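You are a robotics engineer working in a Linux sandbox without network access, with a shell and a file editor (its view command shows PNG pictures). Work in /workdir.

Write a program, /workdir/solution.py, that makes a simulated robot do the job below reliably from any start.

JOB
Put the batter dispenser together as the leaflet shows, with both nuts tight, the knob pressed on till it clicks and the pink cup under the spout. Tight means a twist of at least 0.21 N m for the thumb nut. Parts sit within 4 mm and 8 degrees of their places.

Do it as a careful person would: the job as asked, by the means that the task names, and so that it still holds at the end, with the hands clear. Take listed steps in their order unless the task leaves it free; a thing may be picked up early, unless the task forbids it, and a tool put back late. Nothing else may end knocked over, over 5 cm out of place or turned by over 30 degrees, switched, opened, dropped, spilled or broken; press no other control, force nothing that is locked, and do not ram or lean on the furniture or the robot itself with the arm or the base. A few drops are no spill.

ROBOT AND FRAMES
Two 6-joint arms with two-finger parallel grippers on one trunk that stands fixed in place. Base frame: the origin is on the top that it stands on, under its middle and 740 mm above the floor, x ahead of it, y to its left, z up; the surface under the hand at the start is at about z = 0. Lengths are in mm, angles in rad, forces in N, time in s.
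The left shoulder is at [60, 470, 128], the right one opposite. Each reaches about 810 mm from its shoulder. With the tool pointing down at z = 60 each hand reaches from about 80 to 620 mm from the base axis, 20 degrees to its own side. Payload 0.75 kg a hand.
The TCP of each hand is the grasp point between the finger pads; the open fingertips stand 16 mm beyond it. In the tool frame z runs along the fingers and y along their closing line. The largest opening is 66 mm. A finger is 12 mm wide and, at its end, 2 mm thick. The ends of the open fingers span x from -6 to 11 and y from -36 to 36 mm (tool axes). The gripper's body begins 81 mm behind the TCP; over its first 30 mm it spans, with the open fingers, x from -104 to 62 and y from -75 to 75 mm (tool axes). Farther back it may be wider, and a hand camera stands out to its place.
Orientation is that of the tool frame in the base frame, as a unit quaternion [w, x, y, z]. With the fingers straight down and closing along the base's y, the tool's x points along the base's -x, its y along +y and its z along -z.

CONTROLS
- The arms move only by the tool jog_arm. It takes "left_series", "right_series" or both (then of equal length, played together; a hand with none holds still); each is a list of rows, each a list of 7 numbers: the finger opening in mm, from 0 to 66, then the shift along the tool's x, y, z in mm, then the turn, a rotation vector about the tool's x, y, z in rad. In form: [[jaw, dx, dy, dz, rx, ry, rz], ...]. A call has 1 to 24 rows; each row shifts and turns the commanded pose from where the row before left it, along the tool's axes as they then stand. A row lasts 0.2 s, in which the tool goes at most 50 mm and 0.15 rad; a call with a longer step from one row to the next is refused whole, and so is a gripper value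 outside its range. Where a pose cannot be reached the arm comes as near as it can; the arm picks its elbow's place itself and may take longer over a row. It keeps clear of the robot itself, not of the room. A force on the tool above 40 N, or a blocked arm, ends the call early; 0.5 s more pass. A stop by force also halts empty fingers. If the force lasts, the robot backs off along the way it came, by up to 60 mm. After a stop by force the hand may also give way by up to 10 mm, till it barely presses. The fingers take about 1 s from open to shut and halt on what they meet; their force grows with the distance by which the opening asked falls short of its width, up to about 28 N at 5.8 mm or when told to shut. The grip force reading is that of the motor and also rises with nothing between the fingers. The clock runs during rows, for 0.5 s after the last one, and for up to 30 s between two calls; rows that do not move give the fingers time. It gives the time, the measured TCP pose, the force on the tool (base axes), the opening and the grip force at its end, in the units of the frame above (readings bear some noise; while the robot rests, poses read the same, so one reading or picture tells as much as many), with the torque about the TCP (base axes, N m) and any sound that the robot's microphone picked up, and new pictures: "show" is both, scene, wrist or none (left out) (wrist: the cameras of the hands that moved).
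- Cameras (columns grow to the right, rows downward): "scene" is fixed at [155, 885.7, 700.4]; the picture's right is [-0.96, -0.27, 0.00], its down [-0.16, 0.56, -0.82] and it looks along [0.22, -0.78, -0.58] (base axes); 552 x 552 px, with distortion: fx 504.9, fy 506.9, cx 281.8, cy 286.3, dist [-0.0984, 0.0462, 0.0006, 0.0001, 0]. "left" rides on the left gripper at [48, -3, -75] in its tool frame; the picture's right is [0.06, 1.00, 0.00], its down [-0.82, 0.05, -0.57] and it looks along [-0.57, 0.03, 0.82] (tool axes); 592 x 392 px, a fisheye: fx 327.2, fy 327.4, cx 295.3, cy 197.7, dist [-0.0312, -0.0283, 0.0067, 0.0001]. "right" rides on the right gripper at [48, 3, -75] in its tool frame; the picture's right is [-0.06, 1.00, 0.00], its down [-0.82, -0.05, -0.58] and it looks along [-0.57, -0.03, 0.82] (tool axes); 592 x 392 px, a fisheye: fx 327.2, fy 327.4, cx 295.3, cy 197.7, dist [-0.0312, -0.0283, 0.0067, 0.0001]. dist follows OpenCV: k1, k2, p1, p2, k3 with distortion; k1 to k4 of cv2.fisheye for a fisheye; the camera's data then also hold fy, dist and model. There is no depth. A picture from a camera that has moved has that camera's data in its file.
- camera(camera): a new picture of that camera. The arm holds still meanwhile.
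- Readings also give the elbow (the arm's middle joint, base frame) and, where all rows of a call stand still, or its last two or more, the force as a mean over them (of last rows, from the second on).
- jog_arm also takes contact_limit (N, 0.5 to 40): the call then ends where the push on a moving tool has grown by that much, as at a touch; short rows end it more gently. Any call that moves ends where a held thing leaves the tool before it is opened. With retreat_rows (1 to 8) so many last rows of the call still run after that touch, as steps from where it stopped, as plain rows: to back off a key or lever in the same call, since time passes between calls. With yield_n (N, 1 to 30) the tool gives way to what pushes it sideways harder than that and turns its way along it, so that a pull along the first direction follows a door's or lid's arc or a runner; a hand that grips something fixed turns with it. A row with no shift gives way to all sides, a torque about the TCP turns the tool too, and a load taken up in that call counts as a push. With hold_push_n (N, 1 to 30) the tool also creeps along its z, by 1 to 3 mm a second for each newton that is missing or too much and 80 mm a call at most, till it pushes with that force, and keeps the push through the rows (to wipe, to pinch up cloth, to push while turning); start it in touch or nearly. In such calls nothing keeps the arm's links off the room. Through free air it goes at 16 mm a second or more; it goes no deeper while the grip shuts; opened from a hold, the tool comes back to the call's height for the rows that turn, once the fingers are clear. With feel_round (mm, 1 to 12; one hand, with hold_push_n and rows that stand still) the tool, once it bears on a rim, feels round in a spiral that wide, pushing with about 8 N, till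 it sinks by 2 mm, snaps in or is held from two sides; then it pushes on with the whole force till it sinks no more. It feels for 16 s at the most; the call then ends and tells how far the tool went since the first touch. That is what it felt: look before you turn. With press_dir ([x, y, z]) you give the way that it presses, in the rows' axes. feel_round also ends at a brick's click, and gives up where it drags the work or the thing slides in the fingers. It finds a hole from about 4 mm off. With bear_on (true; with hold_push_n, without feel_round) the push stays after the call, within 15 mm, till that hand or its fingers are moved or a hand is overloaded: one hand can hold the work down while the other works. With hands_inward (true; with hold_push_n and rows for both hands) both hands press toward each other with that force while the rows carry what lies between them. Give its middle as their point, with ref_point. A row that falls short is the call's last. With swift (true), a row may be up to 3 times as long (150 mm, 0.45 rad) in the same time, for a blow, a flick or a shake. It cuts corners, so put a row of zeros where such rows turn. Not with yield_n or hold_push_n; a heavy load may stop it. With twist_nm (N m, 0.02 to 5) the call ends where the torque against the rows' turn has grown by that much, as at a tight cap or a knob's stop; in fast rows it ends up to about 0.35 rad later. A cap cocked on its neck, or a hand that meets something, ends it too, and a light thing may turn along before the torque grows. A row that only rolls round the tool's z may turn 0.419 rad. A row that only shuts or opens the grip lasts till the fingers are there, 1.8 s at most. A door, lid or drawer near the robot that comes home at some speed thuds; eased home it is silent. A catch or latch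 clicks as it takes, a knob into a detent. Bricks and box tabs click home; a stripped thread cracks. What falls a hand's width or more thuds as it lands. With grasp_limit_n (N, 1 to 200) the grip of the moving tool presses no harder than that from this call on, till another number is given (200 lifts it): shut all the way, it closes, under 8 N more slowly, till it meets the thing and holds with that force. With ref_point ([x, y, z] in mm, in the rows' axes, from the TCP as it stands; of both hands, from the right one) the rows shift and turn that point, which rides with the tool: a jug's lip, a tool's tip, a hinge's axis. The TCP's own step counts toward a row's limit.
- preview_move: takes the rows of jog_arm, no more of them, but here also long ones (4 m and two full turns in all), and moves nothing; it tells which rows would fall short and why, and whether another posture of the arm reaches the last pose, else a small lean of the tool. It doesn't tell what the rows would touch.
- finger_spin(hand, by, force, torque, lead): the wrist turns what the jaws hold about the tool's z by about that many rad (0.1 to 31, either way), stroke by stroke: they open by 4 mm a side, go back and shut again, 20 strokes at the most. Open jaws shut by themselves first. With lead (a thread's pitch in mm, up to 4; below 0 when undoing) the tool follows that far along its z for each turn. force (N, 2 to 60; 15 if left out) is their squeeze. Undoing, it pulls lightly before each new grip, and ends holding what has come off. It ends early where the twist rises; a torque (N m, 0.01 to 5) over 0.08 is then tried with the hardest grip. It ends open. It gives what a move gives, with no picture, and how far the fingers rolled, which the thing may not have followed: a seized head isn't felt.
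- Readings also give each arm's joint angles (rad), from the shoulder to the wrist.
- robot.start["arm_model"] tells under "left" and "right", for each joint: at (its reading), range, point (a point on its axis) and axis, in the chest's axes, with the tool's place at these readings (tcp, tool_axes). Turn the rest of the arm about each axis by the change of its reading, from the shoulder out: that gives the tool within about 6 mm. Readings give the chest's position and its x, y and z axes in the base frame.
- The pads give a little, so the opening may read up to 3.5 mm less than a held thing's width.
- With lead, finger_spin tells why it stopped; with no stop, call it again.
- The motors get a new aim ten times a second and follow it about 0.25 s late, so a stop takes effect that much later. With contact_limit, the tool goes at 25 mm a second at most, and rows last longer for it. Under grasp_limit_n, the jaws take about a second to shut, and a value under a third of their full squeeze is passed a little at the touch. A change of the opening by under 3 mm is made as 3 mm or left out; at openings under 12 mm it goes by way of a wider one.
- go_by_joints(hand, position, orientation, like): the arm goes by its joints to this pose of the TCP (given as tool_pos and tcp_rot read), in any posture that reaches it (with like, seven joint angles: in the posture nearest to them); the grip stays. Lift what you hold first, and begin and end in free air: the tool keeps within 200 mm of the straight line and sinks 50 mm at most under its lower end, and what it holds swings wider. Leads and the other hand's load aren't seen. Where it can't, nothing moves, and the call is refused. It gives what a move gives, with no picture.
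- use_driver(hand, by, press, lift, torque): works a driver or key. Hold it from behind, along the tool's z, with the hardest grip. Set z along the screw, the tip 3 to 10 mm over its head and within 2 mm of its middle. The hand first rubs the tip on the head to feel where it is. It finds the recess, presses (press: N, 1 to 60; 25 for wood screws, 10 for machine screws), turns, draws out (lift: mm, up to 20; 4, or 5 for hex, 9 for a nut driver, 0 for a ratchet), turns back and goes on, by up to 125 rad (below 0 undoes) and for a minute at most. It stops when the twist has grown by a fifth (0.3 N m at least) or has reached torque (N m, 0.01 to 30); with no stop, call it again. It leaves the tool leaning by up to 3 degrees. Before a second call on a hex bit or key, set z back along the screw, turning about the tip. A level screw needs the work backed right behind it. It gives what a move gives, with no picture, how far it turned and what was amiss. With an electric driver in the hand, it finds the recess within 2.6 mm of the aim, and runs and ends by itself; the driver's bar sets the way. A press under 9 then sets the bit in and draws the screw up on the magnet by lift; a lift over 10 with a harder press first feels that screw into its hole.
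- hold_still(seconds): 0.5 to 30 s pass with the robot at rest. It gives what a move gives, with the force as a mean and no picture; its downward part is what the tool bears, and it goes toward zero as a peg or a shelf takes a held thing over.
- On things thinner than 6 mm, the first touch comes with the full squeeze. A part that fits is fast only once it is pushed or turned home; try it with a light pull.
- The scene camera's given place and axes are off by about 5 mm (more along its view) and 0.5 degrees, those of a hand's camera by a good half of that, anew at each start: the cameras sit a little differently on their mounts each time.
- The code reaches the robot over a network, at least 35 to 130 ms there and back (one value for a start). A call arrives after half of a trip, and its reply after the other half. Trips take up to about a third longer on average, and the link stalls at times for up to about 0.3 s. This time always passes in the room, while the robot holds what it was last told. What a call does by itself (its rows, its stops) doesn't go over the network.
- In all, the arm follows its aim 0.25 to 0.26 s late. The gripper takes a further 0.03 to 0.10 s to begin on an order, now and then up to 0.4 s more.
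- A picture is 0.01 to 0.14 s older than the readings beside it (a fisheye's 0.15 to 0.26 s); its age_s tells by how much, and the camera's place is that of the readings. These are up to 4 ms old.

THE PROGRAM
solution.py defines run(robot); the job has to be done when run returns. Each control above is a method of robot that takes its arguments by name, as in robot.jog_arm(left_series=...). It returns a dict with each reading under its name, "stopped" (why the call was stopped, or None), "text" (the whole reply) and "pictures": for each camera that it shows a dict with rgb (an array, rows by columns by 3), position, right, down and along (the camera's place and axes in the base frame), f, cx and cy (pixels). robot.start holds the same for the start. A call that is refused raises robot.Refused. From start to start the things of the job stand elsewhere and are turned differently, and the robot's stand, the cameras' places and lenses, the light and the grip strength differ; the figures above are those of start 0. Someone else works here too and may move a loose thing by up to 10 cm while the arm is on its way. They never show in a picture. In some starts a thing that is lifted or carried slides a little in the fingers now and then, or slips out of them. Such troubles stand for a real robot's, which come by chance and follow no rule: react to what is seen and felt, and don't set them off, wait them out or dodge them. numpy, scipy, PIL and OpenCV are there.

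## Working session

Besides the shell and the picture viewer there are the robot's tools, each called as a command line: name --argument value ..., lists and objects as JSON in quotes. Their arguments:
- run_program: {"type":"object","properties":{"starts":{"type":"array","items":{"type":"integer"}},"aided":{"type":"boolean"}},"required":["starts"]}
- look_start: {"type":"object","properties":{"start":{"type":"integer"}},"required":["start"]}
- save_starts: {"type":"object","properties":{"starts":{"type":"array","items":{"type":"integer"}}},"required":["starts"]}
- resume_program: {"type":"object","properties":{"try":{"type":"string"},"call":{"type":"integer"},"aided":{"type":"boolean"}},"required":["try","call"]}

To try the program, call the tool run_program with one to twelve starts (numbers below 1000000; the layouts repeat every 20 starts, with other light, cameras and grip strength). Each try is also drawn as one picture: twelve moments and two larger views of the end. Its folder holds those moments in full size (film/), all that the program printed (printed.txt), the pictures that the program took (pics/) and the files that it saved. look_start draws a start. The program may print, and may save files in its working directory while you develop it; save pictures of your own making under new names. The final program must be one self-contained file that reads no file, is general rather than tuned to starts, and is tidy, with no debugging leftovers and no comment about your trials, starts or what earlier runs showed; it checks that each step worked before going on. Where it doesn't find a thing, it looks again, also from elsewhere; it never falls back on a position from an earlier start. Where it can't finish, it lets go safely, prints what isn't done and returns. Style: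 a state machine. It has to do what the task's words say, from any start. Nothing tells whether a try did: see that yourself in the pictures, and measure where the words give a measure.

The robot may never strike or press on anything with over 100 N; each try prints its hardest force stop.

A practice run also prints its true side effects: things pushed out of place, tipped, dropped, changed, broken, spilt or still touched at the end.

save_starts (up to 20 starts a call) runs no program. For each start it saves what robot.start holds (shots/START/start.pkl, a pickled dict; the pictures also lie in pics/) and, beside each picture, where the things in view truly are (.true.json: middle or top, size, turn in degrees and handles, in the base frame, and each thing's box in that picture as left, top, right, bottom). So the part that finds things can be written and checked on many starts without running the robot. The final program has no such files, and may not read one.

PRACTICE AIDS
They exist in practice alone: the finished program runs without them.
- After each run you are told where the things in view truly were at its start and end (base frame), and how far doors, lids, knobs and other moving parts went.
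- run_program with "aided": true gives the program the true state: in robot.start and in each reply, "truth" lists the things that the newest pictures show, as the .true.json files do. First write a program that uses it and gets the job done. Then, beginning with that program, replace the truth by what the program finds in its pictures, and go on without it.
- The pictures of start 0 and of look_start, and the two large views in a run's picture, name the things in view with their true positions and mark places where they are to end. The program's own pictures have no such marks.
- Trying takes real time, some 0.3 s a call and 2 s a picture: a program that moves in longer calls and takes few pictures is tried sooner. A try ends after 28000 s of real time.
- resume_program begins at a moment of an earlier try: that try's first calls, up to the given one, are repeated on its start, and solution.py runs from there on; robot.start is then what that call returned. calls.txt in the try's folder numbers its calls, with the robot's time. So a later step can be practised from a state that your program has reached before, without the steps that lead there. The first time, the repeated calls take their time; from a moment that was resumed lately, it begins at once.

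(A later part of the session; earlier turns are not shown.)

```bash
cd /workdir; cat src/80_plans.py src/86_skills.py
```

```text
# ------------------------------------------------------------------------------ plans

APPROACH, HOVER, LIFT = 45.0, 16.0, 40.0
ANY_PITCH = (0, 15, 30, 45, 60, 75, 90, 105, 120, 135, 145)
LYING = dict(knob=90, nut=38, cup=78, funnel=66, spring=90)

# A hold is the tool's pose in the part's frame. Spin turns the part's goal about its axis.
Plan = collections.namedtuple("Plan", "cost hand grip hold spin", defaults=[np.eye(4)])


def hold_at(grip, pitch, side=1, heading=0.0):
    rotation = facing(heading, pitch)
    point = np.array(grip.point, float) * [1, side, 1]
    position = point - rotation @ [2 * abs(np.sin(pitch)), 0, grip.depth]
    lowest = place(pose(position, rotation), [(-3, 0, FINGERTIP), (8, 0, FINGERTIP)])[:, 2].min()
    return pose(position + Z * max(grip.low - lowest, 0) * (abs(pitch) < 1.3), rotation)


def holds(grip, pitches):
    signed = sorted({sign * pitch for pitch in pitches for sign in (1, -1)}, key=abs)
    return [(pitch * DEG, hold_at(grip, pitch * DEG, side)) for pitch in signed for side in ((1, -1) if grip.point[1] else (1,))]


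def gape(grip):
    return min(WIDEST, grip.width + 24)


def release_gape(grip):
    return min(WIDEST, grip.width + 16)


def backed(tool, distance):
    return tool @ pose(-distance * Z)


def righted(frame):
    """The frame spun about its z so that its y lies level."""
    level = frame[2, :3]
    return frame @ pose(0 * Z, turn(Z * np.arctan2(level[1], level[0])))


def ends(part, frame):
    """The frames that fit a part in this pose: either end of a lying spring can be its foot."""
    if part.name == "spring" and lean(frame) > 60 * DEG:
        return [frame, righted(turned(frame, turn(Z * np.pi), place(frame, part.middle)))]
    return [frame]


def resting(part, spot, rotation=np.eye(3)):
    """The pose in which a part with this rotation lies on a spot."""
    frame = pose(spot - rotation @ part.middle, rotation)
    return shifted(frame, Z * (spot[2] - place(frame, part.skin)[:, 2].min()))


class Planner:
    """Chooses grasps, routes and viewpoints from what the world model holds."""

    def __init__(self, rig, board):
        self.rig, self.world, self.board = rig, rig.world, board

    def skins(self, skip=()):
        return [place(part.pose_at(self.rig.postures()), part.skin) for part in self.world.parts if part not in skip]

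    def space(self, hand, opening=None, skip=(), alone=False, extra=()):
        held = [part for part in self.world.parts if part.holder is hand]
        obstacles, other = self.skins(held + list(skip)) + list(extra), self.rig.other(hand)
        if not alone:
            obstacles.append(arm_skin(other.links(other.joints), other.opening))
        load = place(held[0].frame, held[0].skin) if held and held[0] not in skip else None
        return Space(hand, self.board, obstacles, hand.opening if opening is None else opening, load)

    @staticmethod
    def best(space, options, margins):
        """Of (key, tool poses) options, the most comfortable one with room: (cost, key), or None."""
        ranked = []
        for key, tools in options:
            costs = [min(map(discomfort, space.hand.postures(tool, margin=0.08)), default=np.inf) for tool in (tools[0], tools[-1])]
            ranked.append((np.mean(costs), key, tools))
        found = []
        for cost, key, tools in sorted(ranked, key=lambda option: option[0]):
            if cost > min([total for total, _ in found], default=50):
                break
            path = space.along(tools, margins)
            if path:
                found.append((cost + 0.05 * max(12 - space.gap(path[0]), 0) + 0.1 * max(3 - space.gap(path[-1]), 0), key))
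        return min(found, key=lambda option: option[0], default=None)

    def pick_up(self, space, part, at, hold, most):
        """The best turn of a hold about the part's axis for taking it, raised by most at most: (cost, hold), or None."""
        for rise in np.linspace(0, most, 1 + int(np.ceil(most / 3))):
            options = []
            for spin in part.spins():
                tool = shifted(at @ spin @ hold, rise * Z)
                if tool[2, 2] < -0.15 and abs(tool[2, 1]) < 0.5 and space.hand.postures(shifted(tool, LIFT * Z)):
                    options.append((inverse(at) @ tool, [backed(tool, APPROACH), backed(tool, APPROACH / 2), tool]))
            found = self.best(space, options, (7, 2, 1.5))
            if found or not options:
                return found and (found[0] + 0.05 * rise, found[1])
        return None

    def set_down(self, space, part, mouth, seat, hold):
        """The best spin of a part's goal for bringing it there: (cost, spin), or None."""
        options = []
        for spin in part.spins():
            first, last = mouth @ spin @ hold, seat @ spin @ hold
            if last[2, 2] < 0.05 and abs(last[2, 1]) < 0.5:
                options.append((spin, [shifted(first, HOVER * Z), blend(first, last, 0.5), backed(last, APPROACH), last]))
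        return self.best(space, options, (6, 2, 7, 1.5))

    def picks(self, part, at, pitches=None):
        """The plans for taking a part from a pose, the best first; with no pitches given, those that are fit to mount it."""
        found = []
        for hand, (rank, grip) in itertools.product(self.rig.hands, enumerate(GRIPS[part.name])):
            space = self.space(hand, gape(grip), [part], True, [place(at, part.skin)])
            for pitch, hold in holds(grip, pitches or grip.pitches):
                pick = self.pick_up(space, part, at, hold, grip.rise)
                if pick:
                    found.append(Plan(pick[0] + 0.5 * pitch ** 2 + 0.3 * (pitch < 0) + rank, hand, grip, pick[1]))
        return sorted(found, key=lambda pick: pick.cost)

    def transfer(self, part, picks, mouth, seat):
        """The best of the picks for bringing a part to a seat, or None."""
        plans, spaces = [], functools.cache(lambda hand, grip: self.space(hand, release_gape(grip), [part], True, [place(seat, part.skin)]))
        for pick in picks:
            put = all(plan.cost > pick.cost for plan in plans) and self.set_down(spaces(pick.hand, pick.grip), part, mouth, seat, pick.hold)
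            if put:
                plans.append(pick._replace(cost=pick.cost + put[0], spin=put[1]))
        return min(plans, key=lambda plan: plan.cost, default=None)

    def putting_by(self, part, picks, rest):
        return self.transfer(part, picks[:8], shifted(rest, (LIFT - HOVER) * Z), rest)

    def free_spots(self, part, near, keep_off=()):
        """Places on the board, or on the table before it, that have room round them, the nearest first."""
        grid = np.array([(x, y, BOARD_TOP * (x > -BOARD_HALF[0])) for x in range(-275, 126, 25) for y in range(-325, 326, 25)])
        grid = place(self.board.frame, grid[abs(abs(grid[:, 0]) - BOARD_HALF[0]) > part.reach + 10 + 20 * (grid[:, 2] == 0)])
        points = np.vstack(self.skins([part, self.board]) + FIXTURES + list(keep_off)
                           + [place(self.board.frame, solid.skin(8)) for solid in self.board.solids[1:]])
        room = cKDTree(points[:, :2]).query(grid[:, :2])[0] - part.reach
        order = np.argsort(norm(grid - near) - 2 * np.minimum(room, 70))
        return grid[order][room[order] > 22]

    def relay(self, part, picks, near, onward, keep_off=()):
        """A plan and a pose for standing a part on the board, such that onward(pose) holds; or None."""
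        for spot in self.free_spots(part, near, keep_off)[:30] if picks else ():
            rest = resting(part, spot)
            plan = self.putting_by(part, picks, rest)
            if plan and onward(rest):
                return plan, rest
        return None

    def lay_down(self, part, picks, near, onward):
        """A plan and a pose for laying a part on its side, or a little short of that, such that onward(pose on its side) holds; or None."""
        for short, spot, heading in itertools.product((0, 10), self.free_spots(part, near)[:30:3] if picks else (), np.arange(0, 360, 30) * DEG):
            lying, rest = [resting(part, spot, turn(Z * heading) @ turn(Y * (LYING[part.name] + more) * DEG)) for more in (0, short)]
            plan = self.putting_by(part, picks, rest)
            if plan and onward(lying):
                return plan, rest
        return None

    def clear_share(self, hand, eye, focus, parts, radius):
        """How much of the parts' outlines near the focus an eye would see."""
        shares, postures = [], self.rig.postures()
        for part in parts:
            points = part.outline(part.pose_at(postures), eye, 0.02)[0]
            points = points[norm(points - focus) < radius]
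            if len(points):
                shares.append(self.world.in_sight(hand, eye, points, part, postures, self.rig.openings()).mean())
        return (min(shares) + np.mean(shares)) / 2 if shares else 1.0

    def viewpoint(self, hand, focus, parts, avoid=(), distances=(165, 210, 280), slopes=(12, 25, 40, 60), radius=30.0):
        """A posture whose camera sees much of the parts near the focus, from a new side: (score, posture)."""
        space, options = self.space(hand, WIDEST), []
        for heading, slope, distance in itertools.product(np.arange(0, 360, 20) * DEG, slopes, distances):
            rotation = facing(heading, (55 - slope) * DEG)
            sight = rotation @ hand.mount[:3, 2]
            tool = pose(focus - distance * sight - rotation @ hand.mount[:3, 3], rotation)
            joints = min(hand.postures(tool, margin=0.1), key=discomfort, default=None)
            if joints is not None and joints[2] > 0.4 and abs(joints[4]) > 0.25:
                fresh = min([norm(np.cross(sight, unit(focus - eye))) for eye in avoid], default=1)
                merit = (0.25 + fresh) * min(distances) / distance * np.exp(-0.15 * discomfort(joints) - 0.002 * abs(slope - slopes[1]))
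                options.append((merit, joints, focus - distance * sight))
        found = []
        for merit, joints, eye in sorted(options, key=lambda option: -option[0]):
            if len(found) > 24 or merit < max([score for score, _ in found], default=0):
                break
            if space.gap(joints) > 30:
                found.append((merit * self.clear_share(hand, eye, focus, parts, radius), joints))
        return max(found, key=lambda option: option[0], default=(0, None))


# ----------------------------------------------------------------------------- skills

LOOKOUTS = ((210, 390, -90), (170, 150, -30), (330, 110, -70), (290, 260, 10), (410, 280, -50), (470, 400, -95))


class Worker:
    """Looks at parts, takes them and sets them down."""

    def __init__(self, robot):
        self.world, self.board = World(), Part("board")
        self.rig, self.finder = Rig(robot, self.world), Finder(self.world, self.board)
        self.planner = Planner(self.rig, self.board)

    def load(self, hand):
        return next((part for part in self.world.parts if part.holder is hand), None)

    def go(self, hand, goal, jaw=None):
        """Travels to a posture, sending the other hand home if it is in the way."""
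        jaw, other = hand.jaw if jaw is None else jaw, self.rig.other(hand)
        route = self.planner.space(hand, max(jaw, hand.opening)).route(hand.joints, goal)
        if route is None and travel(other.joints, other.home) > 40 and goal is not hand.home:
            self.park(other)
            route = self.planner.space(hand, max(jaw, hand.opening)).route(hand.joints, goal)
        if route is None:
            raise Trouble("no free route for the %s hand" % hand.name)
        hand.jaw = jaw
        self.rig.move({hand: route})
        hand.recall_command()

    def reach(self, hand, tool, jaw=None):
        goal = min(hand.postures(tool), key=discomfort, default=None)
        if goal is None:
            raise Trouble("a pose is out of reach")
        self.go(hand, goal, jaw)

    def park(self, *hands):
        for hand in hands:
            if travel(hand.joints, hand.home) > 40:
                self.go(hand, hand.home)

    def look_round(self, variant):
        """Pictures of the whole table, from places that change with the variant."""
        views, swerve = [], turn(Z * 2.4 * variant) @ X * min(variant, 1)
        self.park(*self.rig.hands)
        for hand in self.rig.hands:
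            for x, y, yaw in LOOKOUTS:
                tool = pose((x + 30 * swerve[0], (y + 30 * swerve[1]) * hand.side, 290), facing((yaw + 15 * swerve[0]) * hand.side * DEG))
                space = self.planner.space(hand, WIDEST)
                paths = (space.along([shifted(tool, rise * Z)], 25) for rise in (0, 45, 80))
                for path in itertools.islice(filter(None, paths), 1):
                    self.go(hand, path[0], WIDEST)
                    views.append(self.rig.picture(hand))
            self.park(hand)
        return views

    def watch(self, hands, focus, parts, avoid=(), **options):
        """Takes one of the free hands to where it sees the parts well; returns that hand, or None."""
        choices = {hand: self.planner.viewpoint(hand, focus, parts, avoid, **options) for hand in hands}
        hand = max(hands, key=lambda each: choices[each][0])
        if choices[hand][0] > 0:
            self.go(hand, choices[hand][1], WIDEST)
            return hand
        return None

    def close_looks(self, part):
        """Pictures of a part from two sides; where none is free, the hands are cleared and look from farther off."""
        views, near = [], max(140, 2.2 * part.reach)
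        for _ in range(3):
            hand = self.watch(self.rig.hands, part.centre(), [part], [view.eye for view in views], radius=part.reach,
                              distances=(near, near + 45, near + 110), slopes=(20, 32, 45, 60))
            if hand:
                views.append(self.rig.picture(hand))
            else:
                self.park(*self.rig.hands)
                near += 50
            if len(views) == 2:
                break
        return views

    def inspect(self, part):
        """Makes sure from near how a part lies; tells whether it is there."""
        views = self.close_looks(part)
        found = bool(views) and self.finder.refind(views, part)
        if found:
            self.level(part)
            self.world.fit(views, [part])
            debug_views(self, views, [part])
        return found

    def seek(self, views, part):
        """Looks from near at the places that have the colour of a part which the views did not make out."""
        for _, spot in self.finder.spots(views, part, 2):
            if part.frame is None:
                self.world.put(part, resting(part, spot + Z * self.finder.floor(spot)), spread(5, 5, 0.1))
                if not self.inspect(part):
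                    self.world.lose(part)

    def level(self, part):
        """A part that stands nearly upright on one floor stands quite upright on it."""
        foot = place(part.frame, part.skin[part.skin[:, 2] < part.skin[:, 2].min() + 1])
        if part.name == "stand":
            if lean(part.frame) < 2 * DEG:
                self.world.put(part, levelled(part.frame), spread(2, 0.2, 0.0007, 0.01))
        elif part.name in SMALL and lean(part.frame) < 12 * DEG and abs(self.finder.floor(foot) - part.frame[2, 3]).max() < 4:
            self.world.put(part, resting(part, np.r_[part.centre()[:2], self.finder.floor(foot).max()]), spread(1, 0.5, 0.002))
        elif part.name != "yoke":
            self.world.put(part, righted(part.frame), spread(1, 1, 0.01))

    def follow(self, views, parts, near, far=None):
        """Refits parts of which the first may have moved a little, or else by more; returns its support, 0 if it is not seen."""
        fits = []
        for doubt, searches in ((near, (5,)), (far, (24, 4))):
            if doubt is not None and max([support for support, _ in fits], default=0) < CLEARLY_SEEN:
                saved = self.world.snapshot()
                self.world.loosen(parts[0], doubt)
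                self.world.fit(views, parts, searches=searches)
                support, count = self.world.support(views, parts[0])
                log("   follow", parts[0].name, searches[0], round(support, 2), count, np.array([100 * self.world.support([v], p)[0] for p in parts for v in views]).round())
                debug_views(self, views, parts)
                if support > SEEN - 0.1 * parts[0].glints() and count > 12:
                    fits.append((support - 0.002 * searches[0], self.world.snapshot()))
                self.world.restore(saved, views)
        if not fits:
            return 0.0
        support, snapshot = max(fits, key=lambda fit: fit[0])
        self.world.restore(snapshot, views)
        return support

    def look(self, hands):
        return [self.rig.picture(hand) for hand in hands]

    def grips(self, hand, part):
        return max(part.grip.width - 6, 0.8) < hand.opening < part.grip.width + 4

    def close_in(self, part, hand, hold):
        """Brings the open fingers round a part, looking at it on the way."""
        rig = self.rig
        self.reach(hand, backed(part.frame @ hold, APPROACH), gape(part.grip))
        for distance in (22, 5):
            before = part.centre()
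            seen = self.follow(self.look([hand]), [part], spread(1, 0.3, 0.003, 0.005), spread(8, 0.5, 0.005, 0.05))
            if not seen or norm(part.centre() - before) > 7:
                raise Trouble("the %s is not where it was" % part.name)
            tool = part.frame @ hold
            rig.settle(hand, backed(tool, max(distance, min(norm(hand.now()[:3, 3] - tool[:3, 3]) - 8, 35))), tolerance=1.5, tries=4)
            rig.glide(hand, backed(tool, distance))
        if rig.settle(hand, tool, part.grip.depth * Z) > 4:
            raise Trouble("the fingers do not get round the %s" % part.name)

    def grasp(self, part, hand, hold):
        self.park(self.rig.other(hand))
        self.close_in(part, hand, hold)
        self.rig.set_jaws([hand], 0, part.grip.force)
        log("   grip opening %.1f" % hand.opening)
        if not self.grips(hand, part):
            raise Trouble("the fingers missed the %s" % part.name)
        frame = inverse(hand.now()) @ part.frame
        self.world.put(part, shifted(frame, -Y * (frame @ hold)[1, 3]), spread(0.5, 0.5, 0.01, 0.01), hand)

    def follow_load(self, part, eyes, others=()):
        """Refits a held part, and the things near it, from new pictures."""
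        views = self.look(eyes)
        if part.name == "spring":
            self.finder.find_coils(views[0], part, 0.05)
        if not self.grips(part.holder, part) or not self.follow(views, [part, *others], spread(1, 1, 0.03, 0.01), spread(4, 4, 0.15, 0.05)):
            raise Trouble("the %s has slipped" % part.name)
        log("   in hand", describe(part.frame))
        return views

    def refind_load(self, part):
        """Looks with both hands how a part now sits in the fingers; tells whether they see it."""
        hand, before = part.holder, part.frame
        at, pads = hand.now() @ before, place(hand.now(), part.grip.depth * Z)
        eye = self.watch([self.rig.other(hand)], place(at, part.middle), [part], [place(hand.now(), hand.mount[:3, 3])], radius=part.reach)
        views = self.look(filter(None, (hand, eye)))
        if part.name == "spring" and any(self.finder.find_coils(views[0], part, tilt) > 0.62 for tilt in (0.05, 0.25, 0.25)):
            return True
        turns = [hand.now()[:3, 1] * angle for angle in range(-60, 61, 12)] + [hand.now()[:3, 0] * angle for angle in (-22, -11, 11, 22)]
        guesses = [(-0.002 * norm(vector), turned(at, turn(vector * DEG), pads)) for vector in turns]
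        found = self.finder.choose(views, part, guesses, (24, 8, 4))
        self.world.put(part, inverse(hand.now()) @ part.frame if found else before, spread(1, 1, 0.02, 0.02), hand)
        return bool(found)

    def let_go(self, hand, opening):
        """Opens the fingers and draws them back."""
        part = self.load(hand)
        if part:
            self.world.put(part, hand.now() @ part.frame, spread(1, 1, 0.02, 0.01))
        self.rig.set_jaws([hand], opening)
        self.withdraw(hand)

    def retreat(self, hand, shifts, stride):
        """Makes the first of some short moves that ends with room round the hand, or else the roomiest."""
        space, gaps = self.planner.space(hand), []
        for shift in shifts:
            joints = hand.posture_near(shifted(hand.now(), shift), hand.joints, margin=0.05)
            gaps.append(min(space.gap(joints), 4) if joints is not None and abs(joints - hand.joints).max() < 1 else -np.inf)
        if max(gaps) > -np.inf:
            self.rig.glide(hand, shifted(hand.now(), shifts[np.argmax(gaps)]), stride)

    def withdraw(self, hand):
        self.retreat(hand, [-share * APPROACH * hand.now()[:3, 2] for share in (1, 0.75, 0.55)], 10)

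    def rise(self, hand, height):
        self.retreat(hand, [share * height * Z for share in (1, 0.7, 0.4)], 15)

    def lower(self, part, mouth, seat, guided=0.0, enough=-2.5, hardest=12.0):
        """Lowers a held part from mouth toward seat till it bears, or till its height over the seat is small enough.
        Below the height guided, the part is left to find its own way sideways."""
        hand, last = part.holder, -np.inf
        foot, span = part.frame[:3, 3], max(mouth[2, 3] - seat[2, 3], 1.0)
        for _ in range(40):
            here, push = place(hand.now(), foot), -hand.strain(foot)[2]
            height = here[2] - seat[2, 3]
            log("     lower h %.1f push %.1f off" % (height, push), (here - blend(seat, mouth, np.clip(height / span, 0, 1))[:3, 3])[:2], hand.force)
            if height < enough or push > 1.45 * hardest or (push > min(hardest, 3.5 if height < 2 else 7) and last - height < 0.7):
                break
            step = min(3.5 if height > span - 3 else np.clip((height - 3) / 2, 3, 14), max(1.2 * hardest - max(push, 0), 1.5))
            at = blend(seat, mouth, np.clip((height - step) / span, 0, 1))
            at[2, 3], last = here[2] - step, height
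            if height < guided:
                at[:2, 3] += np.clip(here - at[:3, 3], -1.5, 1.5)[:2]
            self.rig.move({hand: [hand.correction(at @ inverse(part.frame), foot, 0.05, 0.9)]}, 10, free=False)

    def stand_on_board(self, part, rest):
        """Sets a held part down in a resting pose."""
        hand = part.holder
        self.reach(hand, shifted(rest, LIFT * Z) @ inverse(part.frame))
        self.follow([self.rig.picture(hand)], [part, self.board], spread(1, 1, 0.03, 0.01), spread(4, 4, 0.15, 0.05))
        self.rig.glide(hand, shifted(rest, 9 * Z) @ inverse(part.frame))
        self.rig.settle(hand, shifted(rest, 5 * Z) @ inverse(part.frame), part.frame[:3, 3], 1.5, 0.03, 5)
        self.lower(part, shifted(rest, 5 * Z), rest)
        self.let_go(hand, release_gape(part.grip))

    def carry(self, stand, frames, holds):
        """Takes the stand through its poses, a post in each hand. Where a shoulder cannot keep it lifted, that end is dragged."""
        rig, last = self.rig, stand.frame
        for hand, hold in holds.items():
            self.close_in(stand, hand, hold)
        rig.set_jaws(rig.hands, 0)
        if not all(self.grips(hand, stand) for hand in rig.hands):
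            raise Trouble("the fingers missed the posts")
        holds = {hand: inverse(stand.frame) @ hand.now() for hand in rig.hands}
        unloaded = {hand: hand.drift.copy() for hand in rig.hands}
        try:
            rig.move({hand: hand.path_through([shifted(hand.now(), TAKE_UP * Z)]) for hand in rig.hands}, 9)
            for frame, height in [(frame, CARRIED) for frame in (frames[0], *frames)] + [(frames[-1], -5)]:
                tools = {hand: frame @ inverse(last) @ hand.now() for hand in rig.hands}
                for hand, tool in tools.items():
                    tool[2, 3] = min((frame @ holds[hand])[2, 3] + height, hand.now()[2, 3] + hand.spare_lift())
                rig.move({hand: hand.path_through([tool]) for hand, tool in tools.items()}, 7)
                last, misses = frame, np.array([(hand.now() - frame @ hold)[:3, 3] for hand, hold in holds.items()])
                log("   slide", describe(last), insets(self.board, last), misses.ravel(), [hand.force for hand in rig.hands], np.array([(hand.command-hand.joints)[1]*1e3 for hand in rig.hands]))
                self.world.put(stand, shifted(frame, misses.mean(0) * [1, 1, 0]), spread(4, 1, 0.005, 0.03))
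                if norm(misses[:, :2]).max() > 18:
                    raise Trouble("the stand does not come along")
        finally:
            for hand in rig.hands:
                hand.drift = unloaded[hand]
            rig.relax(*rig.hands)
        log("   carried", [((hand.now() - last @ hold)[:3, 3], hand.force, hand.opening) for hand, hold in holds.items()])
        rig.set_jaws(rig.hands, gape(stand.grip))
        for hand in rig.hands:
            self.withdraw(hand)
```

```bash
cd /workdir; cat src/30_parts.py src/75_space.py; cat dev/ld.py
```

```text
# ---------------------------------------------------------------------------- parts
# A part's frame has its origin in the middle of its foot and z along its axis.

BOARD_HALF, BOARD_TOP = np.array([160.0, 400.0]), 12.0
PLATE_HALF, PLATE_TOP, POST_SPAN, POST_TOP, STUD_TOP = np.array([115.0, 65.0]), 25.0, 95.0, 160.0, 181.0
YOKE_THICKNESS, FLANGE, FUNNEL_TOP, COLLAR_TOP, ROD_TOP, LID_SKIRT = 8.0, 95.5, 135.0, 102.0, 186.0, 7.5

LEAFLET_LEAN = 28.7 * DEG

COLOURS = dict(leaflet="pale", stand="pale", yoke="blue", lid="blue", funnel="steel", rod="red", knob="red", cup="pink",
               nut="black", spring="glint")

# The pads take a part at a point that lies depth beyond the TCP, with their tips above low, or by up to rise higher.
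# They squeeze with force. To mount the part, they have to lean from its axis by one of the pitches (degrees).
Grip = collections.namedtuple("Grip", "point width depth low rise pitches force")
GRIPS = {
    "stand": [Grip((POST_SPAN, 0, 148), 16, 0, 100, 0, (25, 35, 45, 55, 65, 75), 200)],
    "cup": [Grip((0, 0, 26), 48, 3, 11, 4, (0, 15, 30, 45, 55), 8)],
    "yoke": [Grip((0, 52.8, 4), 14.4, 10, -2, 5, (0, 15, 30, 40), 200)],
    "nut": [Grip((0, 0, 11.5), 31, 8, 3.5, 5, (0,), 200)],
    "funnel": [Grip((0, 44.3, 133), 4, -3, 105, 0, (0, 15, 30, 40), 200), Grip((0, 0, 20), 17.8, 8, -50, 6, (), 200)],
    "rod": [Grip((0, 0, 168), 8, 2, 140, 13, (15, 30, 45, 60, 75, 90), 200)],
    "spring": [Grip((0, 0, 18), 14.6, 7, 7, 8, (20, 30, 40, 50, 60, 75, 90), 200), Grip((0, 0, 10), 14.6, 9, 0, 6, (50, 60, 75, 90), 200)],
    "lid": [Grip((0, 0, 22), 26, 8, 14.5, 0, (15, 25, 35, 45), 200)],
    "knob": [Grip((0, 0, 17), 30, 6, 7, 8, (0, 15, 25, 35, 45, 55), 200)],
}


def tube(bore, radius, height, at):
    return Lathe([(bore, 0), (radius, 0), (radius, height), (bore, height), (bore, 0)], at)


def board_solids():
    holders = [tube(6.7, 16.6, 26.6, (100, -185, BOARD_TOP)), tube(9.3, 20, 27.8, (60, -300, BOARD_TOP)), tube(0, 3.7, 8, (-20, -185, BOARD_TOP))]
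    strips = [Slab((4, 30, 6), (x, 286, BOARD_TOP + 6)) for x in (-77, 47)]
    return [Slab(np.r_[BOARD_HALF, BOARD_TOP / 2], BOARD_TOP / 2 * Z, 1)] + holders + strips


def leaflet_solids():
    prop = Hull([(x, y, z) for x, z in ((2, 2), (2, 294), (165, 90)) for y in (-208, 208)])
    return [Slab((0.5, 210, 148), (0.5, 0, 148)), prop]


def stand_solids():
    post = [(0, PLATE_TOP), (7.9, PLATE_TOP), (7.9, POST_TOP), (3.85, POST_TOP), (3.85, 179.5), (3, STUD_TOP), (0, STUD_TOP)]
    return [Slab((115, 65, 7.5), 17.5 * Z, 2), tube(21.6, 24.7, 7.5, PLATE_TOP * Z),
            Lathe(post, POST_SPAN * X, soft=(4,)), Lathe(post, -POST_SPAN * X, soft=(4,))]


def cup_solids():
    return [Lathe([(0, 0), (18.4, 0), (23.9, 28.7), (25.25, 29.5), (25, 30.5), (22.7, 30), (17.6, 1.4), (0, 1.4)], soft=(2, 3, 4))]


def yoke_solids():
    return [Lozenge(60, 16, POST_SPAN, 45.6, 4.45, YOKE_THICKNESS)]


def nut_solids():
    return [Lathe([(4.1, 0), (7.9, 0), (7.9, 6.2), (15.5, 6.2), (15.5, 17), (4, 17), (4.1, 0)])]


def funnel_solids():
    return [Lathe([(6, 0), (8.9, 0), (8.9, 31), (45, 79.2), (45, FLANGE), (51, FLANGE), (51, 97.6), (45, 97.6), (45, 133.3), (46.25, 134.6),
                   (44.75, FUNNEL_TOP), (43.8, 134.7), (44, 79), (6, 31), (6, 0)], soft=(2, 3, 8, 9, 10, 12, 13))]


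def rod_solids():
    return [Lathe([(0, 0), (3.9, 0), (3.9, 28.9), (8.55, 34.3), (8.55, 44.7), (3.9, 48.7), (3.9, 98.9), (8.85, 98.9),
                   (8.85, COLLAR_TOP), (3.9, COLLAR_TOP), (3.9, 183.8), (2.7, ROD_TOP), (0, ROD_TOP)], soft=(3, 4))]


def coil_solids(phase):
    """The spring as it is seen from very near."""
    turns = np.linspace(0, 7.5, 1000)
    angles = 2 * np.pi * turns + phase
    return [Wire(np.c_[6.8 * np.cos(angles), 6.8 * np.sin(angles), np.interp(turns, (0.6, 6.9), (0.88, 27.12))], 0.7)]


def spring_solids():
    wire = 0.65 * np.array([(np.cos(angle), np.sin(angle)) for angle in np.arange(9) * np.pi / 4])
    return [Lathe(wire + (6.7, height), soft=range(9)) for height in (1.35, 26.6)] + [Lathe([(7.35, 1.85), (7.35, 25.1)])]


def lid_solids():
    return [Lathe([(4.85, 0), (40.6, 0), (43, LID_SKIRT), (47, LID_SKIRT), (47, 11.5), (12.9, 11.5), (12.9, 29.6), (4.85, 29.6), (4.85, 0)])]


def knob_solids():
    return [Lathe([(0, 16), (4.3, 16), (4.3, 0), (8.9, 0), (8.9, 12), (15, 12), (15, 21.9), (12, 25), (0, 25), (0, 16)], soft=(1,))]


SOLIDS = dict(board=board_solids, leaflet=leaflet_solids, stand=stand_solids, cup=cup_solids, yoke=yoke_solids, nut=nut_solids,
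              funnel=funnel_solids, rod=rod_solids, spring=spring_solids, lid=lid_solids, knob=knob_solids)


# -------------------------------------------------------------- the robot's own shape

FINGERTIP, WIDEST, LINK_RADII = 16.0, 66.0, (50.0, 42.0)
HAND_BODY = [Hull.box((-27, 27), (-77, 77), (-112, -76)), Hull.box((25, 63), (-16, 16), (-100, -68)),
             Hull.box((-116, -25), (-28, 28), (-162, -95)), Hull.box((-37, 37), (-36, 36), (-235, -112))]
FINGER = [(-3, 0, FINGERTIP), (8, 0, FINGERTIP), (-3, 2.5, FINGERTIP), (8, 2.5, FINGERTIP),
          (-28, 4, -43), (24, 4, -43), (-28, 26, -43), (24, 26, -43), (-28, 4, -80), (28, 4, -80), (-28, 27, -80), (28, 27, -80)]


@functools.lru_cache(None)
def finger_hulls(opening):
    return [Hull([(x, side * (opening / 2 + y), z) for x, y, z in FINGER]) for side in (-1, 1)]


def segment_gap(points, a, b):
    share = np.clip((points - a) @ (b - a) / ((b - a) @ (b - a)), 0, 1)
    return norm(points - a - share[:, None] * (b - a))


def arm_hides(frames, opening, points, eye):
    """Which of the points an arm with these link frames hides from the eye."""
    hidden = np.zeros(len(points), bool)
    for hull in finger_hulls(round(opening)) + HAND_BODY:
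        hidden |= hull.hides(local(frames[6], points), local(frames[6], eye), 1.5)
    way, far = unit(points - eye), norm(points - eye)
    for a, b, radius in zip(frames[1:3], frames[2:4], LINK_RADII):
        knots = line(a[:3, 3], b[:3, 3], 30)[0] - eye
        along = way @ knots.T
        hidden |= ((norm(knots) ** 2 - along ** 2 < radius ** 2) & (along > 0) & (along < far[:, None])).any(1)
    return hidden


def arm_skin(frames, opening):
    """Points on an arm with these link frames."""
    points = [place(frames[6], hull.skin(12)) for hull in finger_hulls(round(opening)) + HAND_BODY]
    for a, b, radius in zip(frames[1:3], frames[2:4], LINK_RADII):
        way = b[:3, 3] - a[:3, 3]
        sleeve = Lathe([(0, -radius), (radius, -20), (radius, norm(way) + 20), (0, norm(way) + radius)])
        points.append(place(pose(a[:3, 3], swing(Z, way)), sleeve.skin(25)))
    return np.vstack(points)


# ------------------------------------------------------------------------- free space

ROOMY, TALLEST, CEILING = 50.0, 215.0, 680.0
FIXTURES = [tube(0, radius, height, (x, y, 0)).skin(20) for x, y, radius, height in
            ((60, 470, 105, 25), (60, -470, 105, 25), (60, 470, 65, 120), (60, -470, 65, 120), (0, 0, 60, 90))]
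FIXTURES.append(place(pose(70 * Z, turn(-0.33 * Y)), tube(0, 45, 700, 0 * Z).skin(25)))
BOX_EDGES = HAND_BODY[2].skin(20)


def ground(board, points, edge=0.0):
    """Height to keep above: the board, the bare table, or the clutter and the wall beyond it."""
    if board.frame is None:
        return np.where(abs(points[:, 1]) < 420, TALLEST, 90.0) * (points[:, 0] > 130)
    x, y, _ = local(board.frame, points).T
    on_board = (abs(x) < BOARD_HALF[0] + edge) & (abs(y) < BOARD_HALF[1] + edge)
    return np.where(x > 380, CEILING, np.where(y < -420, 90.0, BOARD_TOP * on_board))


def discomfort(joints):
    """Grows toward the joints' limits and the postures in which the arm moves badly."""
    ends = np.minimum(joints - JOINT_RANGE[:, 0], JOINT_RANGE[:, 1] - joints)
    near = np.r_[0.35 - ends, 0.75 - joints[2], joints[2] - 2.2, 0.6 - abs(joints[4])].clip(0)
    return 0.3 * abs(joints[3]) + 0.12 * abs(joints[5]) + 8 * near @ near


class Space:
    """What one arm, with its load, has to keep clear of."""

    def __init__(self, hand, board, obstacles, opening, load=None):
        self.hand, self.board, self.fingers = hand, board, finger_hulls(round(opening))
        points = np.vstack(FIXTURES + obstacles)
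        self.points = points[points[:, 2] > ground(board, points, -2) + 1.5]
        sparse = self.points[::5]
        self.sparse = sparse[norm(sparse[:, :2] - hand.shoulder()[:2]) > 110]
        self.corners = np.vstack([hull.corners for hull in self.fingers + HAND_BODY])
        self.spare = np.where(self.corners[:, 2] < -60, 5.0, 0.0)
        self.load = None if load is None else cKDTree(load)
        if load is not None:
            self.corners = np.vstack([self.corners, load[::7]])
            self.spare = np.pad(self.spare, (0, len(load[::7])))
        self.low, self.high = self.corners.min(0) - ROOMY, self.corners.max(0) + ROOMY

    def gap(self, joints):
        """The least clearance in this posture, up to ROOMY."""
        frames = self.hand.links(joints)
        shoulder, elbow, wrist = [frame[:3, 3] for frame in frames[1:4]]
        corners, box = place(frames[6], self.corners), place(frames[6], BOX_EDGES)
        gaps = [ROOMY, (corners[:, 2] - ground(self.board, corners) - self.spare).min(), CEILING - max(corners[:, 2].max(), elbow[2]),
                4 * (norm((wrist - shoulder)[:2]) - 138), 5 * (segment_gap(box, elbow, wrist).min() - 28),
                segment_gap(corners, shoulder, elbow).min() - LINK_RADII[0],
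                segment_gap(self.sparse, shoulder, elbow).min() - LINK_RADII[0],
                segment_gap(self.sparse, elbow, wrist).min() - LINK_RADII[1]]
        near = local(frames[6], self.points)
        near = near[((near > self.low) & (near < self.high)).all(1)]
        if len(near) and min(gaps) > 0:
            gaps += [hull.gap(near).min() for hull in self.fingers] + [hull.gap(near).min() - 5 for hull in HAND_BODY]
            if self.load is not None:
                gaps.append(self.load.query(near, distance_upper_bound=ROOMY)[0].min() - 2)
        return min(gaps)

    def along(self, tools, margins):
        """Postures through the tool poses that keep their margins, or None."""
        path, like = [], None
        for tool in tools:
            options = self.hand.postures(tool, margin=0.08)
            joints = min(options, key=discomfort if like is None else functools.partial(travel, like), default=None)
            if joints is None or joints[2] < 0.35 or abs(joints[4]) < 0.25 or (path and abs(joints - like).max() > 0.6):
                return None
            path, like = path + [joints], joints
        return path if all(self.gap(joints) > margin for joints, margin in zip(path, np.broadcast_to(margins, len(path)))) else None

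    def route(self, start, goal):
        """Waypoints to the goal, if need be by way of the home posture; or None."""
        route, home = self.search(start, goal, 24, 0.08) or self.search(start, goal, 14, 0.03), self.hand.home
        if route is None and min(travel(start, home), travel(goal, home)) > 40 and self.gap(home) > 14:
            legs = self.route(start, home), self.route(home, goal)
            route = legs[0] + legs[1] if all(legs) else None
        return route

    def search(self, start, goal, margin, widening):
        """Waypoints that keep the margin, which shrinks only toward ends that lie nearer to things; or None."""
        ends = [(joints, self.gap(joints) - 1.5) for joints in (start, goal)]

        def spare(joints):
            return self.gap(joints) - min(margin, *(gap + widening * travel(joints, end) for end, gap in ends))

        def passable(a, b):
            share, length = 0.0, travel(a, b) + 1e-6
            while share < 1:
                room = spare(a + (b - a) * share)
                if room < 0:
                    return False
                share += max(room, 9) / length
            return True

        if passable(start, goal):
            return [goal]
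        dice, nodes = np.random.default_rng(0), [start, goal, self.hand.home]
        for end, rise in itertools.product((start, goal), (40, 90, 160)):
            tool = self.hand.tool(end)
            ways = [Z, -tool[:3, 2]] + [unit(aside + Z / 2) for aside in (X, Y, -X, -Y) if rise < 100]
            ways = [self.hand.posture_near(shifted(tool, way * rise), end) for way in ways]
            nodes += [joints for joints in ways + [end - np.eye(6)[1] * rise / 400] if joints is not None]
        verdicts = {}
        for spread in (0.15, 0.3, 0.45):
            nodes += [start + (goal - start) * dice.random() + dice.normal([0, -spread, 0, 0, 0, 0], spread) for _ in range(24)]
            inside = [(joints > JOINT_RANGE[:, 0] + 0.1).all() and (joints < JOINT_RANGE[:, 1] - 0.1).all() for joints in nodes]
            usable = np.array([i < 2 or (inside[i] and spare(joints) >= 0) for i, joints in enumerate(nodes)])
            lengths = (travel(np.array(nodes)[:, None], np.array(nodes)) + 60) * np.outer(usable, usable)
            for _ in range(150):
                for edge in [edge for edge, good in verdicts.items() if not good]:
                    lengths[edge] = 0
                before, chain = shortest_path(lengths, indices=0, return_predecessors=True)[1], [1]
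                while chain[0] > 0:
                    chain.insert(0, before[chain[0]])
                if chain[0] < 0:
                    break
                for edge in zip(chain, chain[1:]):
                    if edge not in verdicts:
                        verdicts[edge] = passable(nodes[edge[0]], nodes[edge[1]])
                    if not verdicts[edge]:
                        break
                else:
                    return [nodes[i] for i in chain[1:]]
        return None


import sys,glob,os,pickle
sys.path.insert(0,'/workdir/dev');os.chdir('/tmp')
import core
from core import *
core.log=lambda *a:print(*a)
def ld(run,n):
    f=sorted(glob.glob('/workdir/runs/%s*/states/%s*'%(run,n)))[-1];job,name,_=load_job(f);fix_job(job)
    return job
def big(j,v,parts,c,s=5,H=270):
    im=cv2.resize((255*(v.rgb[...,::-1]/255.)**0.55).astype(np.uint8),None,fx=s,fy=s,interpolation=cv2.INTER_CUBIC)
    for q in parts:
        P,uv,n=j.world.visible(v,q)
        if len(P):
            r,g=v.edges(uv,n,1);ok=(abs(r)<0.9)&(g>3)
            for u,o in zip((uv+.5)*s-.5,ok): cv2.circle(im,tuple(int(x) for x in np.round(u*16)),20,(0,255,0) if o else (0,0,255),-1,cv2.LINE_AA,4)
    x,y=(np.clip(v.project(c),0,[591,391])*s).astype(int);pad=cv2.copyMakeBorder(im,H,H,H,H,0)
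    return pad[y:y+2*H,x:x+2*H][::-1,::-1]
```

```bash
cd /workdir; grep -n "TROUBLE\|plan\|STATE" runs/038_start170/log.txt | head -80; ls runs/038_start170/states | tail -50 | tr '\n' ' '
```

```text
1:   0    0 STATE survey None
56:  28  141 STATE next_step None
57:  28  141 STATE ready_stand the cup in the ring
60:  32  155 STATE next_step the cup in the ring
62:  36  163 STATE assess the cup in the ring
63:  36  163 STATE choose_grasp the cup in the ring
64:  36  165 plan right 0.54 pitch 15 None
65:  36  165 STATE pick the cup in the ring
72:  50  179 STATE approach the cup in the ring
81:  60  201 STATE insert the cup in the ring
91:  66  210 STATE release the cup in the ring
92:  68  213 STATE check the cup in the ring
97:  70  215 STATE step_done the cup in the ring
98:  70  215 STATE next_step the cup in the ring
100:  74  223 STATE assess the yoke on the posts
101:  74  223 STATE choose_grasp the yoke on the posts
102:  74  223 plan left 0.13 pitch 0 None
103:  74  223 STATE pick the yoke on the posts
109:  91  240 STATE approach the yoke on the posts
116: 100  258 STATE insert the yoke on the posts
125: 106  263 STATE release the yoke on the posts
126: 108  265 STATE check the yoke on the posts
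131: 110  267 STATE step_done the yoke on the posts
132: 110  267 STATE next_step the yoke on the posts
139: 116  277 STATE assess the first nut tight
140: 116  277 STATE choose_grasp the first nut tight
141: 116  278 plan left 1.33 pitch 0 None
142: 116  278 STATE pick the first nut tight
150: 134  293 STATE approach the first nut tight
159: 145  308 STATE insert the first nut tight
170: 152  316 STATE start_nut the first nut tight
172: 153  320 STATE stroke the first nut tight
174: 154  323 STATE regrip the first nut tight
177: 164  330 STATE stroke the first nut tight
179: 165  334 STATE regrip the first nut tight
182: 177  342 STATE stroke the first nut tight
184: 178  345 STATE regrip the first nut tight
187: 187  353 STATE stroke the first nut tight
189: 188  357 STATE regrip the first nut tight
192: 196  365 STATE stroke the first nut tight
194: 197  369 STATE regrip the first nut tight
197: 209  379 STATE stroke the first nut tight
201: 212  387 STATE regrip the first nut tight
204: 221  395 STATE stroke the first nut tight
211: 227  407 STATE regrip the first nut tight
214: 235  415 STATE stroke the first nut tight
218: 238  421 STATE tighten the first nut tight
220: 245  429 STATE release the first nut tight
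221: 247  432 STATE check the first nut tight
228: 248  433 STATE step_done the first nut tight
229: 248  433 STATE next_step the first nut tight
231: 253  440 STATE assess the second nut tight
232: 253  440 STATE choose_grasp the second nut tight
233: 253  441 plan left 0.13 pitch 15 [398.4 -43.9  11.9]
234: 253  441 STATE pick the second nut tight
243: 265  450 STATE put_by the second nut tight
252: 275  464 STATE next_step the second nut tight
254: 279  470 STATE assess the second nut tight
255: 279  470 STATE choose_grasp the second nut tight
256: 279  470 plan right 0.20 pitch 0 None
257: 279  470 STATE pick the second nut tight
266: 295  483 STATE approach the second nut tight
275: 305  498 STATE insert the second nut tight
284: 312  516 TROUBLE the nut has slipped 
285: 312  516 STATE recover the second nut tight
287: 314  520 STATE survey the second nut tight
296: 342  557 STATE next_step the second nut tight
297: 342  557 STATE search_guide the second nut tight
305: 352  572 STATE next_step the second nut tight
313: 357  579 STATE assess the second nut tight
314: 357  579 STATE choose_grasp the second nut tight
315: 357  581 plan right 2.02 pitch 30 [398.  -45.   11.9]
316: 357  581 STATE pick the second nut tight
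325: 371  592 STATE put_by the second nut tight
333: 381  603 STATE next_step the second nut tight
341: 387  613 STATE assess the second nut tight
342: 387  613 STATE choose_grasp the second nut tight
343: 387  613 plan right 0.51 pitch 0 None
344: 387  613 STATE pick the second nut tight
353: 404  628 STATE approach the second nut tight
0248_step_done.pkl 0253_assess.pkl 0253_choose_grasp.pkl 0253_pick.pkl 0265_put_by.pkl 0275_next_step.pkl 0279_assess.pkl 0279_choose_grasp.pkl 0279_pick.pkl 0295_approach.pkl 0305_insert.pkl 0312_recover.pkl 0314_survey.pkl 0342_next_step.pkl 0342_search_guide.pkl 0352_next_step.pkl 0357_assess.pkl 0357_choose_grasp.pkl 0357_pick.pkl 0371_put_by.pkl 0381_next_step.pkl 0387_assess.pkl 0387_choose_grasp.pkl 0387_pick.pkl 0404_approach.pkl 0418_insert.pkl 0424_start_nut.pkl 0425_stroke.pkl 0426_regrip.pkl 0433_recover.pkl 0435_survey.pkl 0459_next_step.pkl 0459_search_guide.pkl 0468_recover.pkl 0468_survey.pkl 0503_next_step.pkl 0503_search_guide.pkl 0511_recover.pkl 0511_survey.pkl 0547_next_step.pkl 0547_search_guide.pkl 0552_recover.pkl 0552_survey.pkl 0588_next_step.pkl 0588_search_guide.pkl 0592_recover.pkl 0592_survey.pkl 0626_next_step.pkl 0626_search_guide.pkl 0630_recover.pkl 
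```

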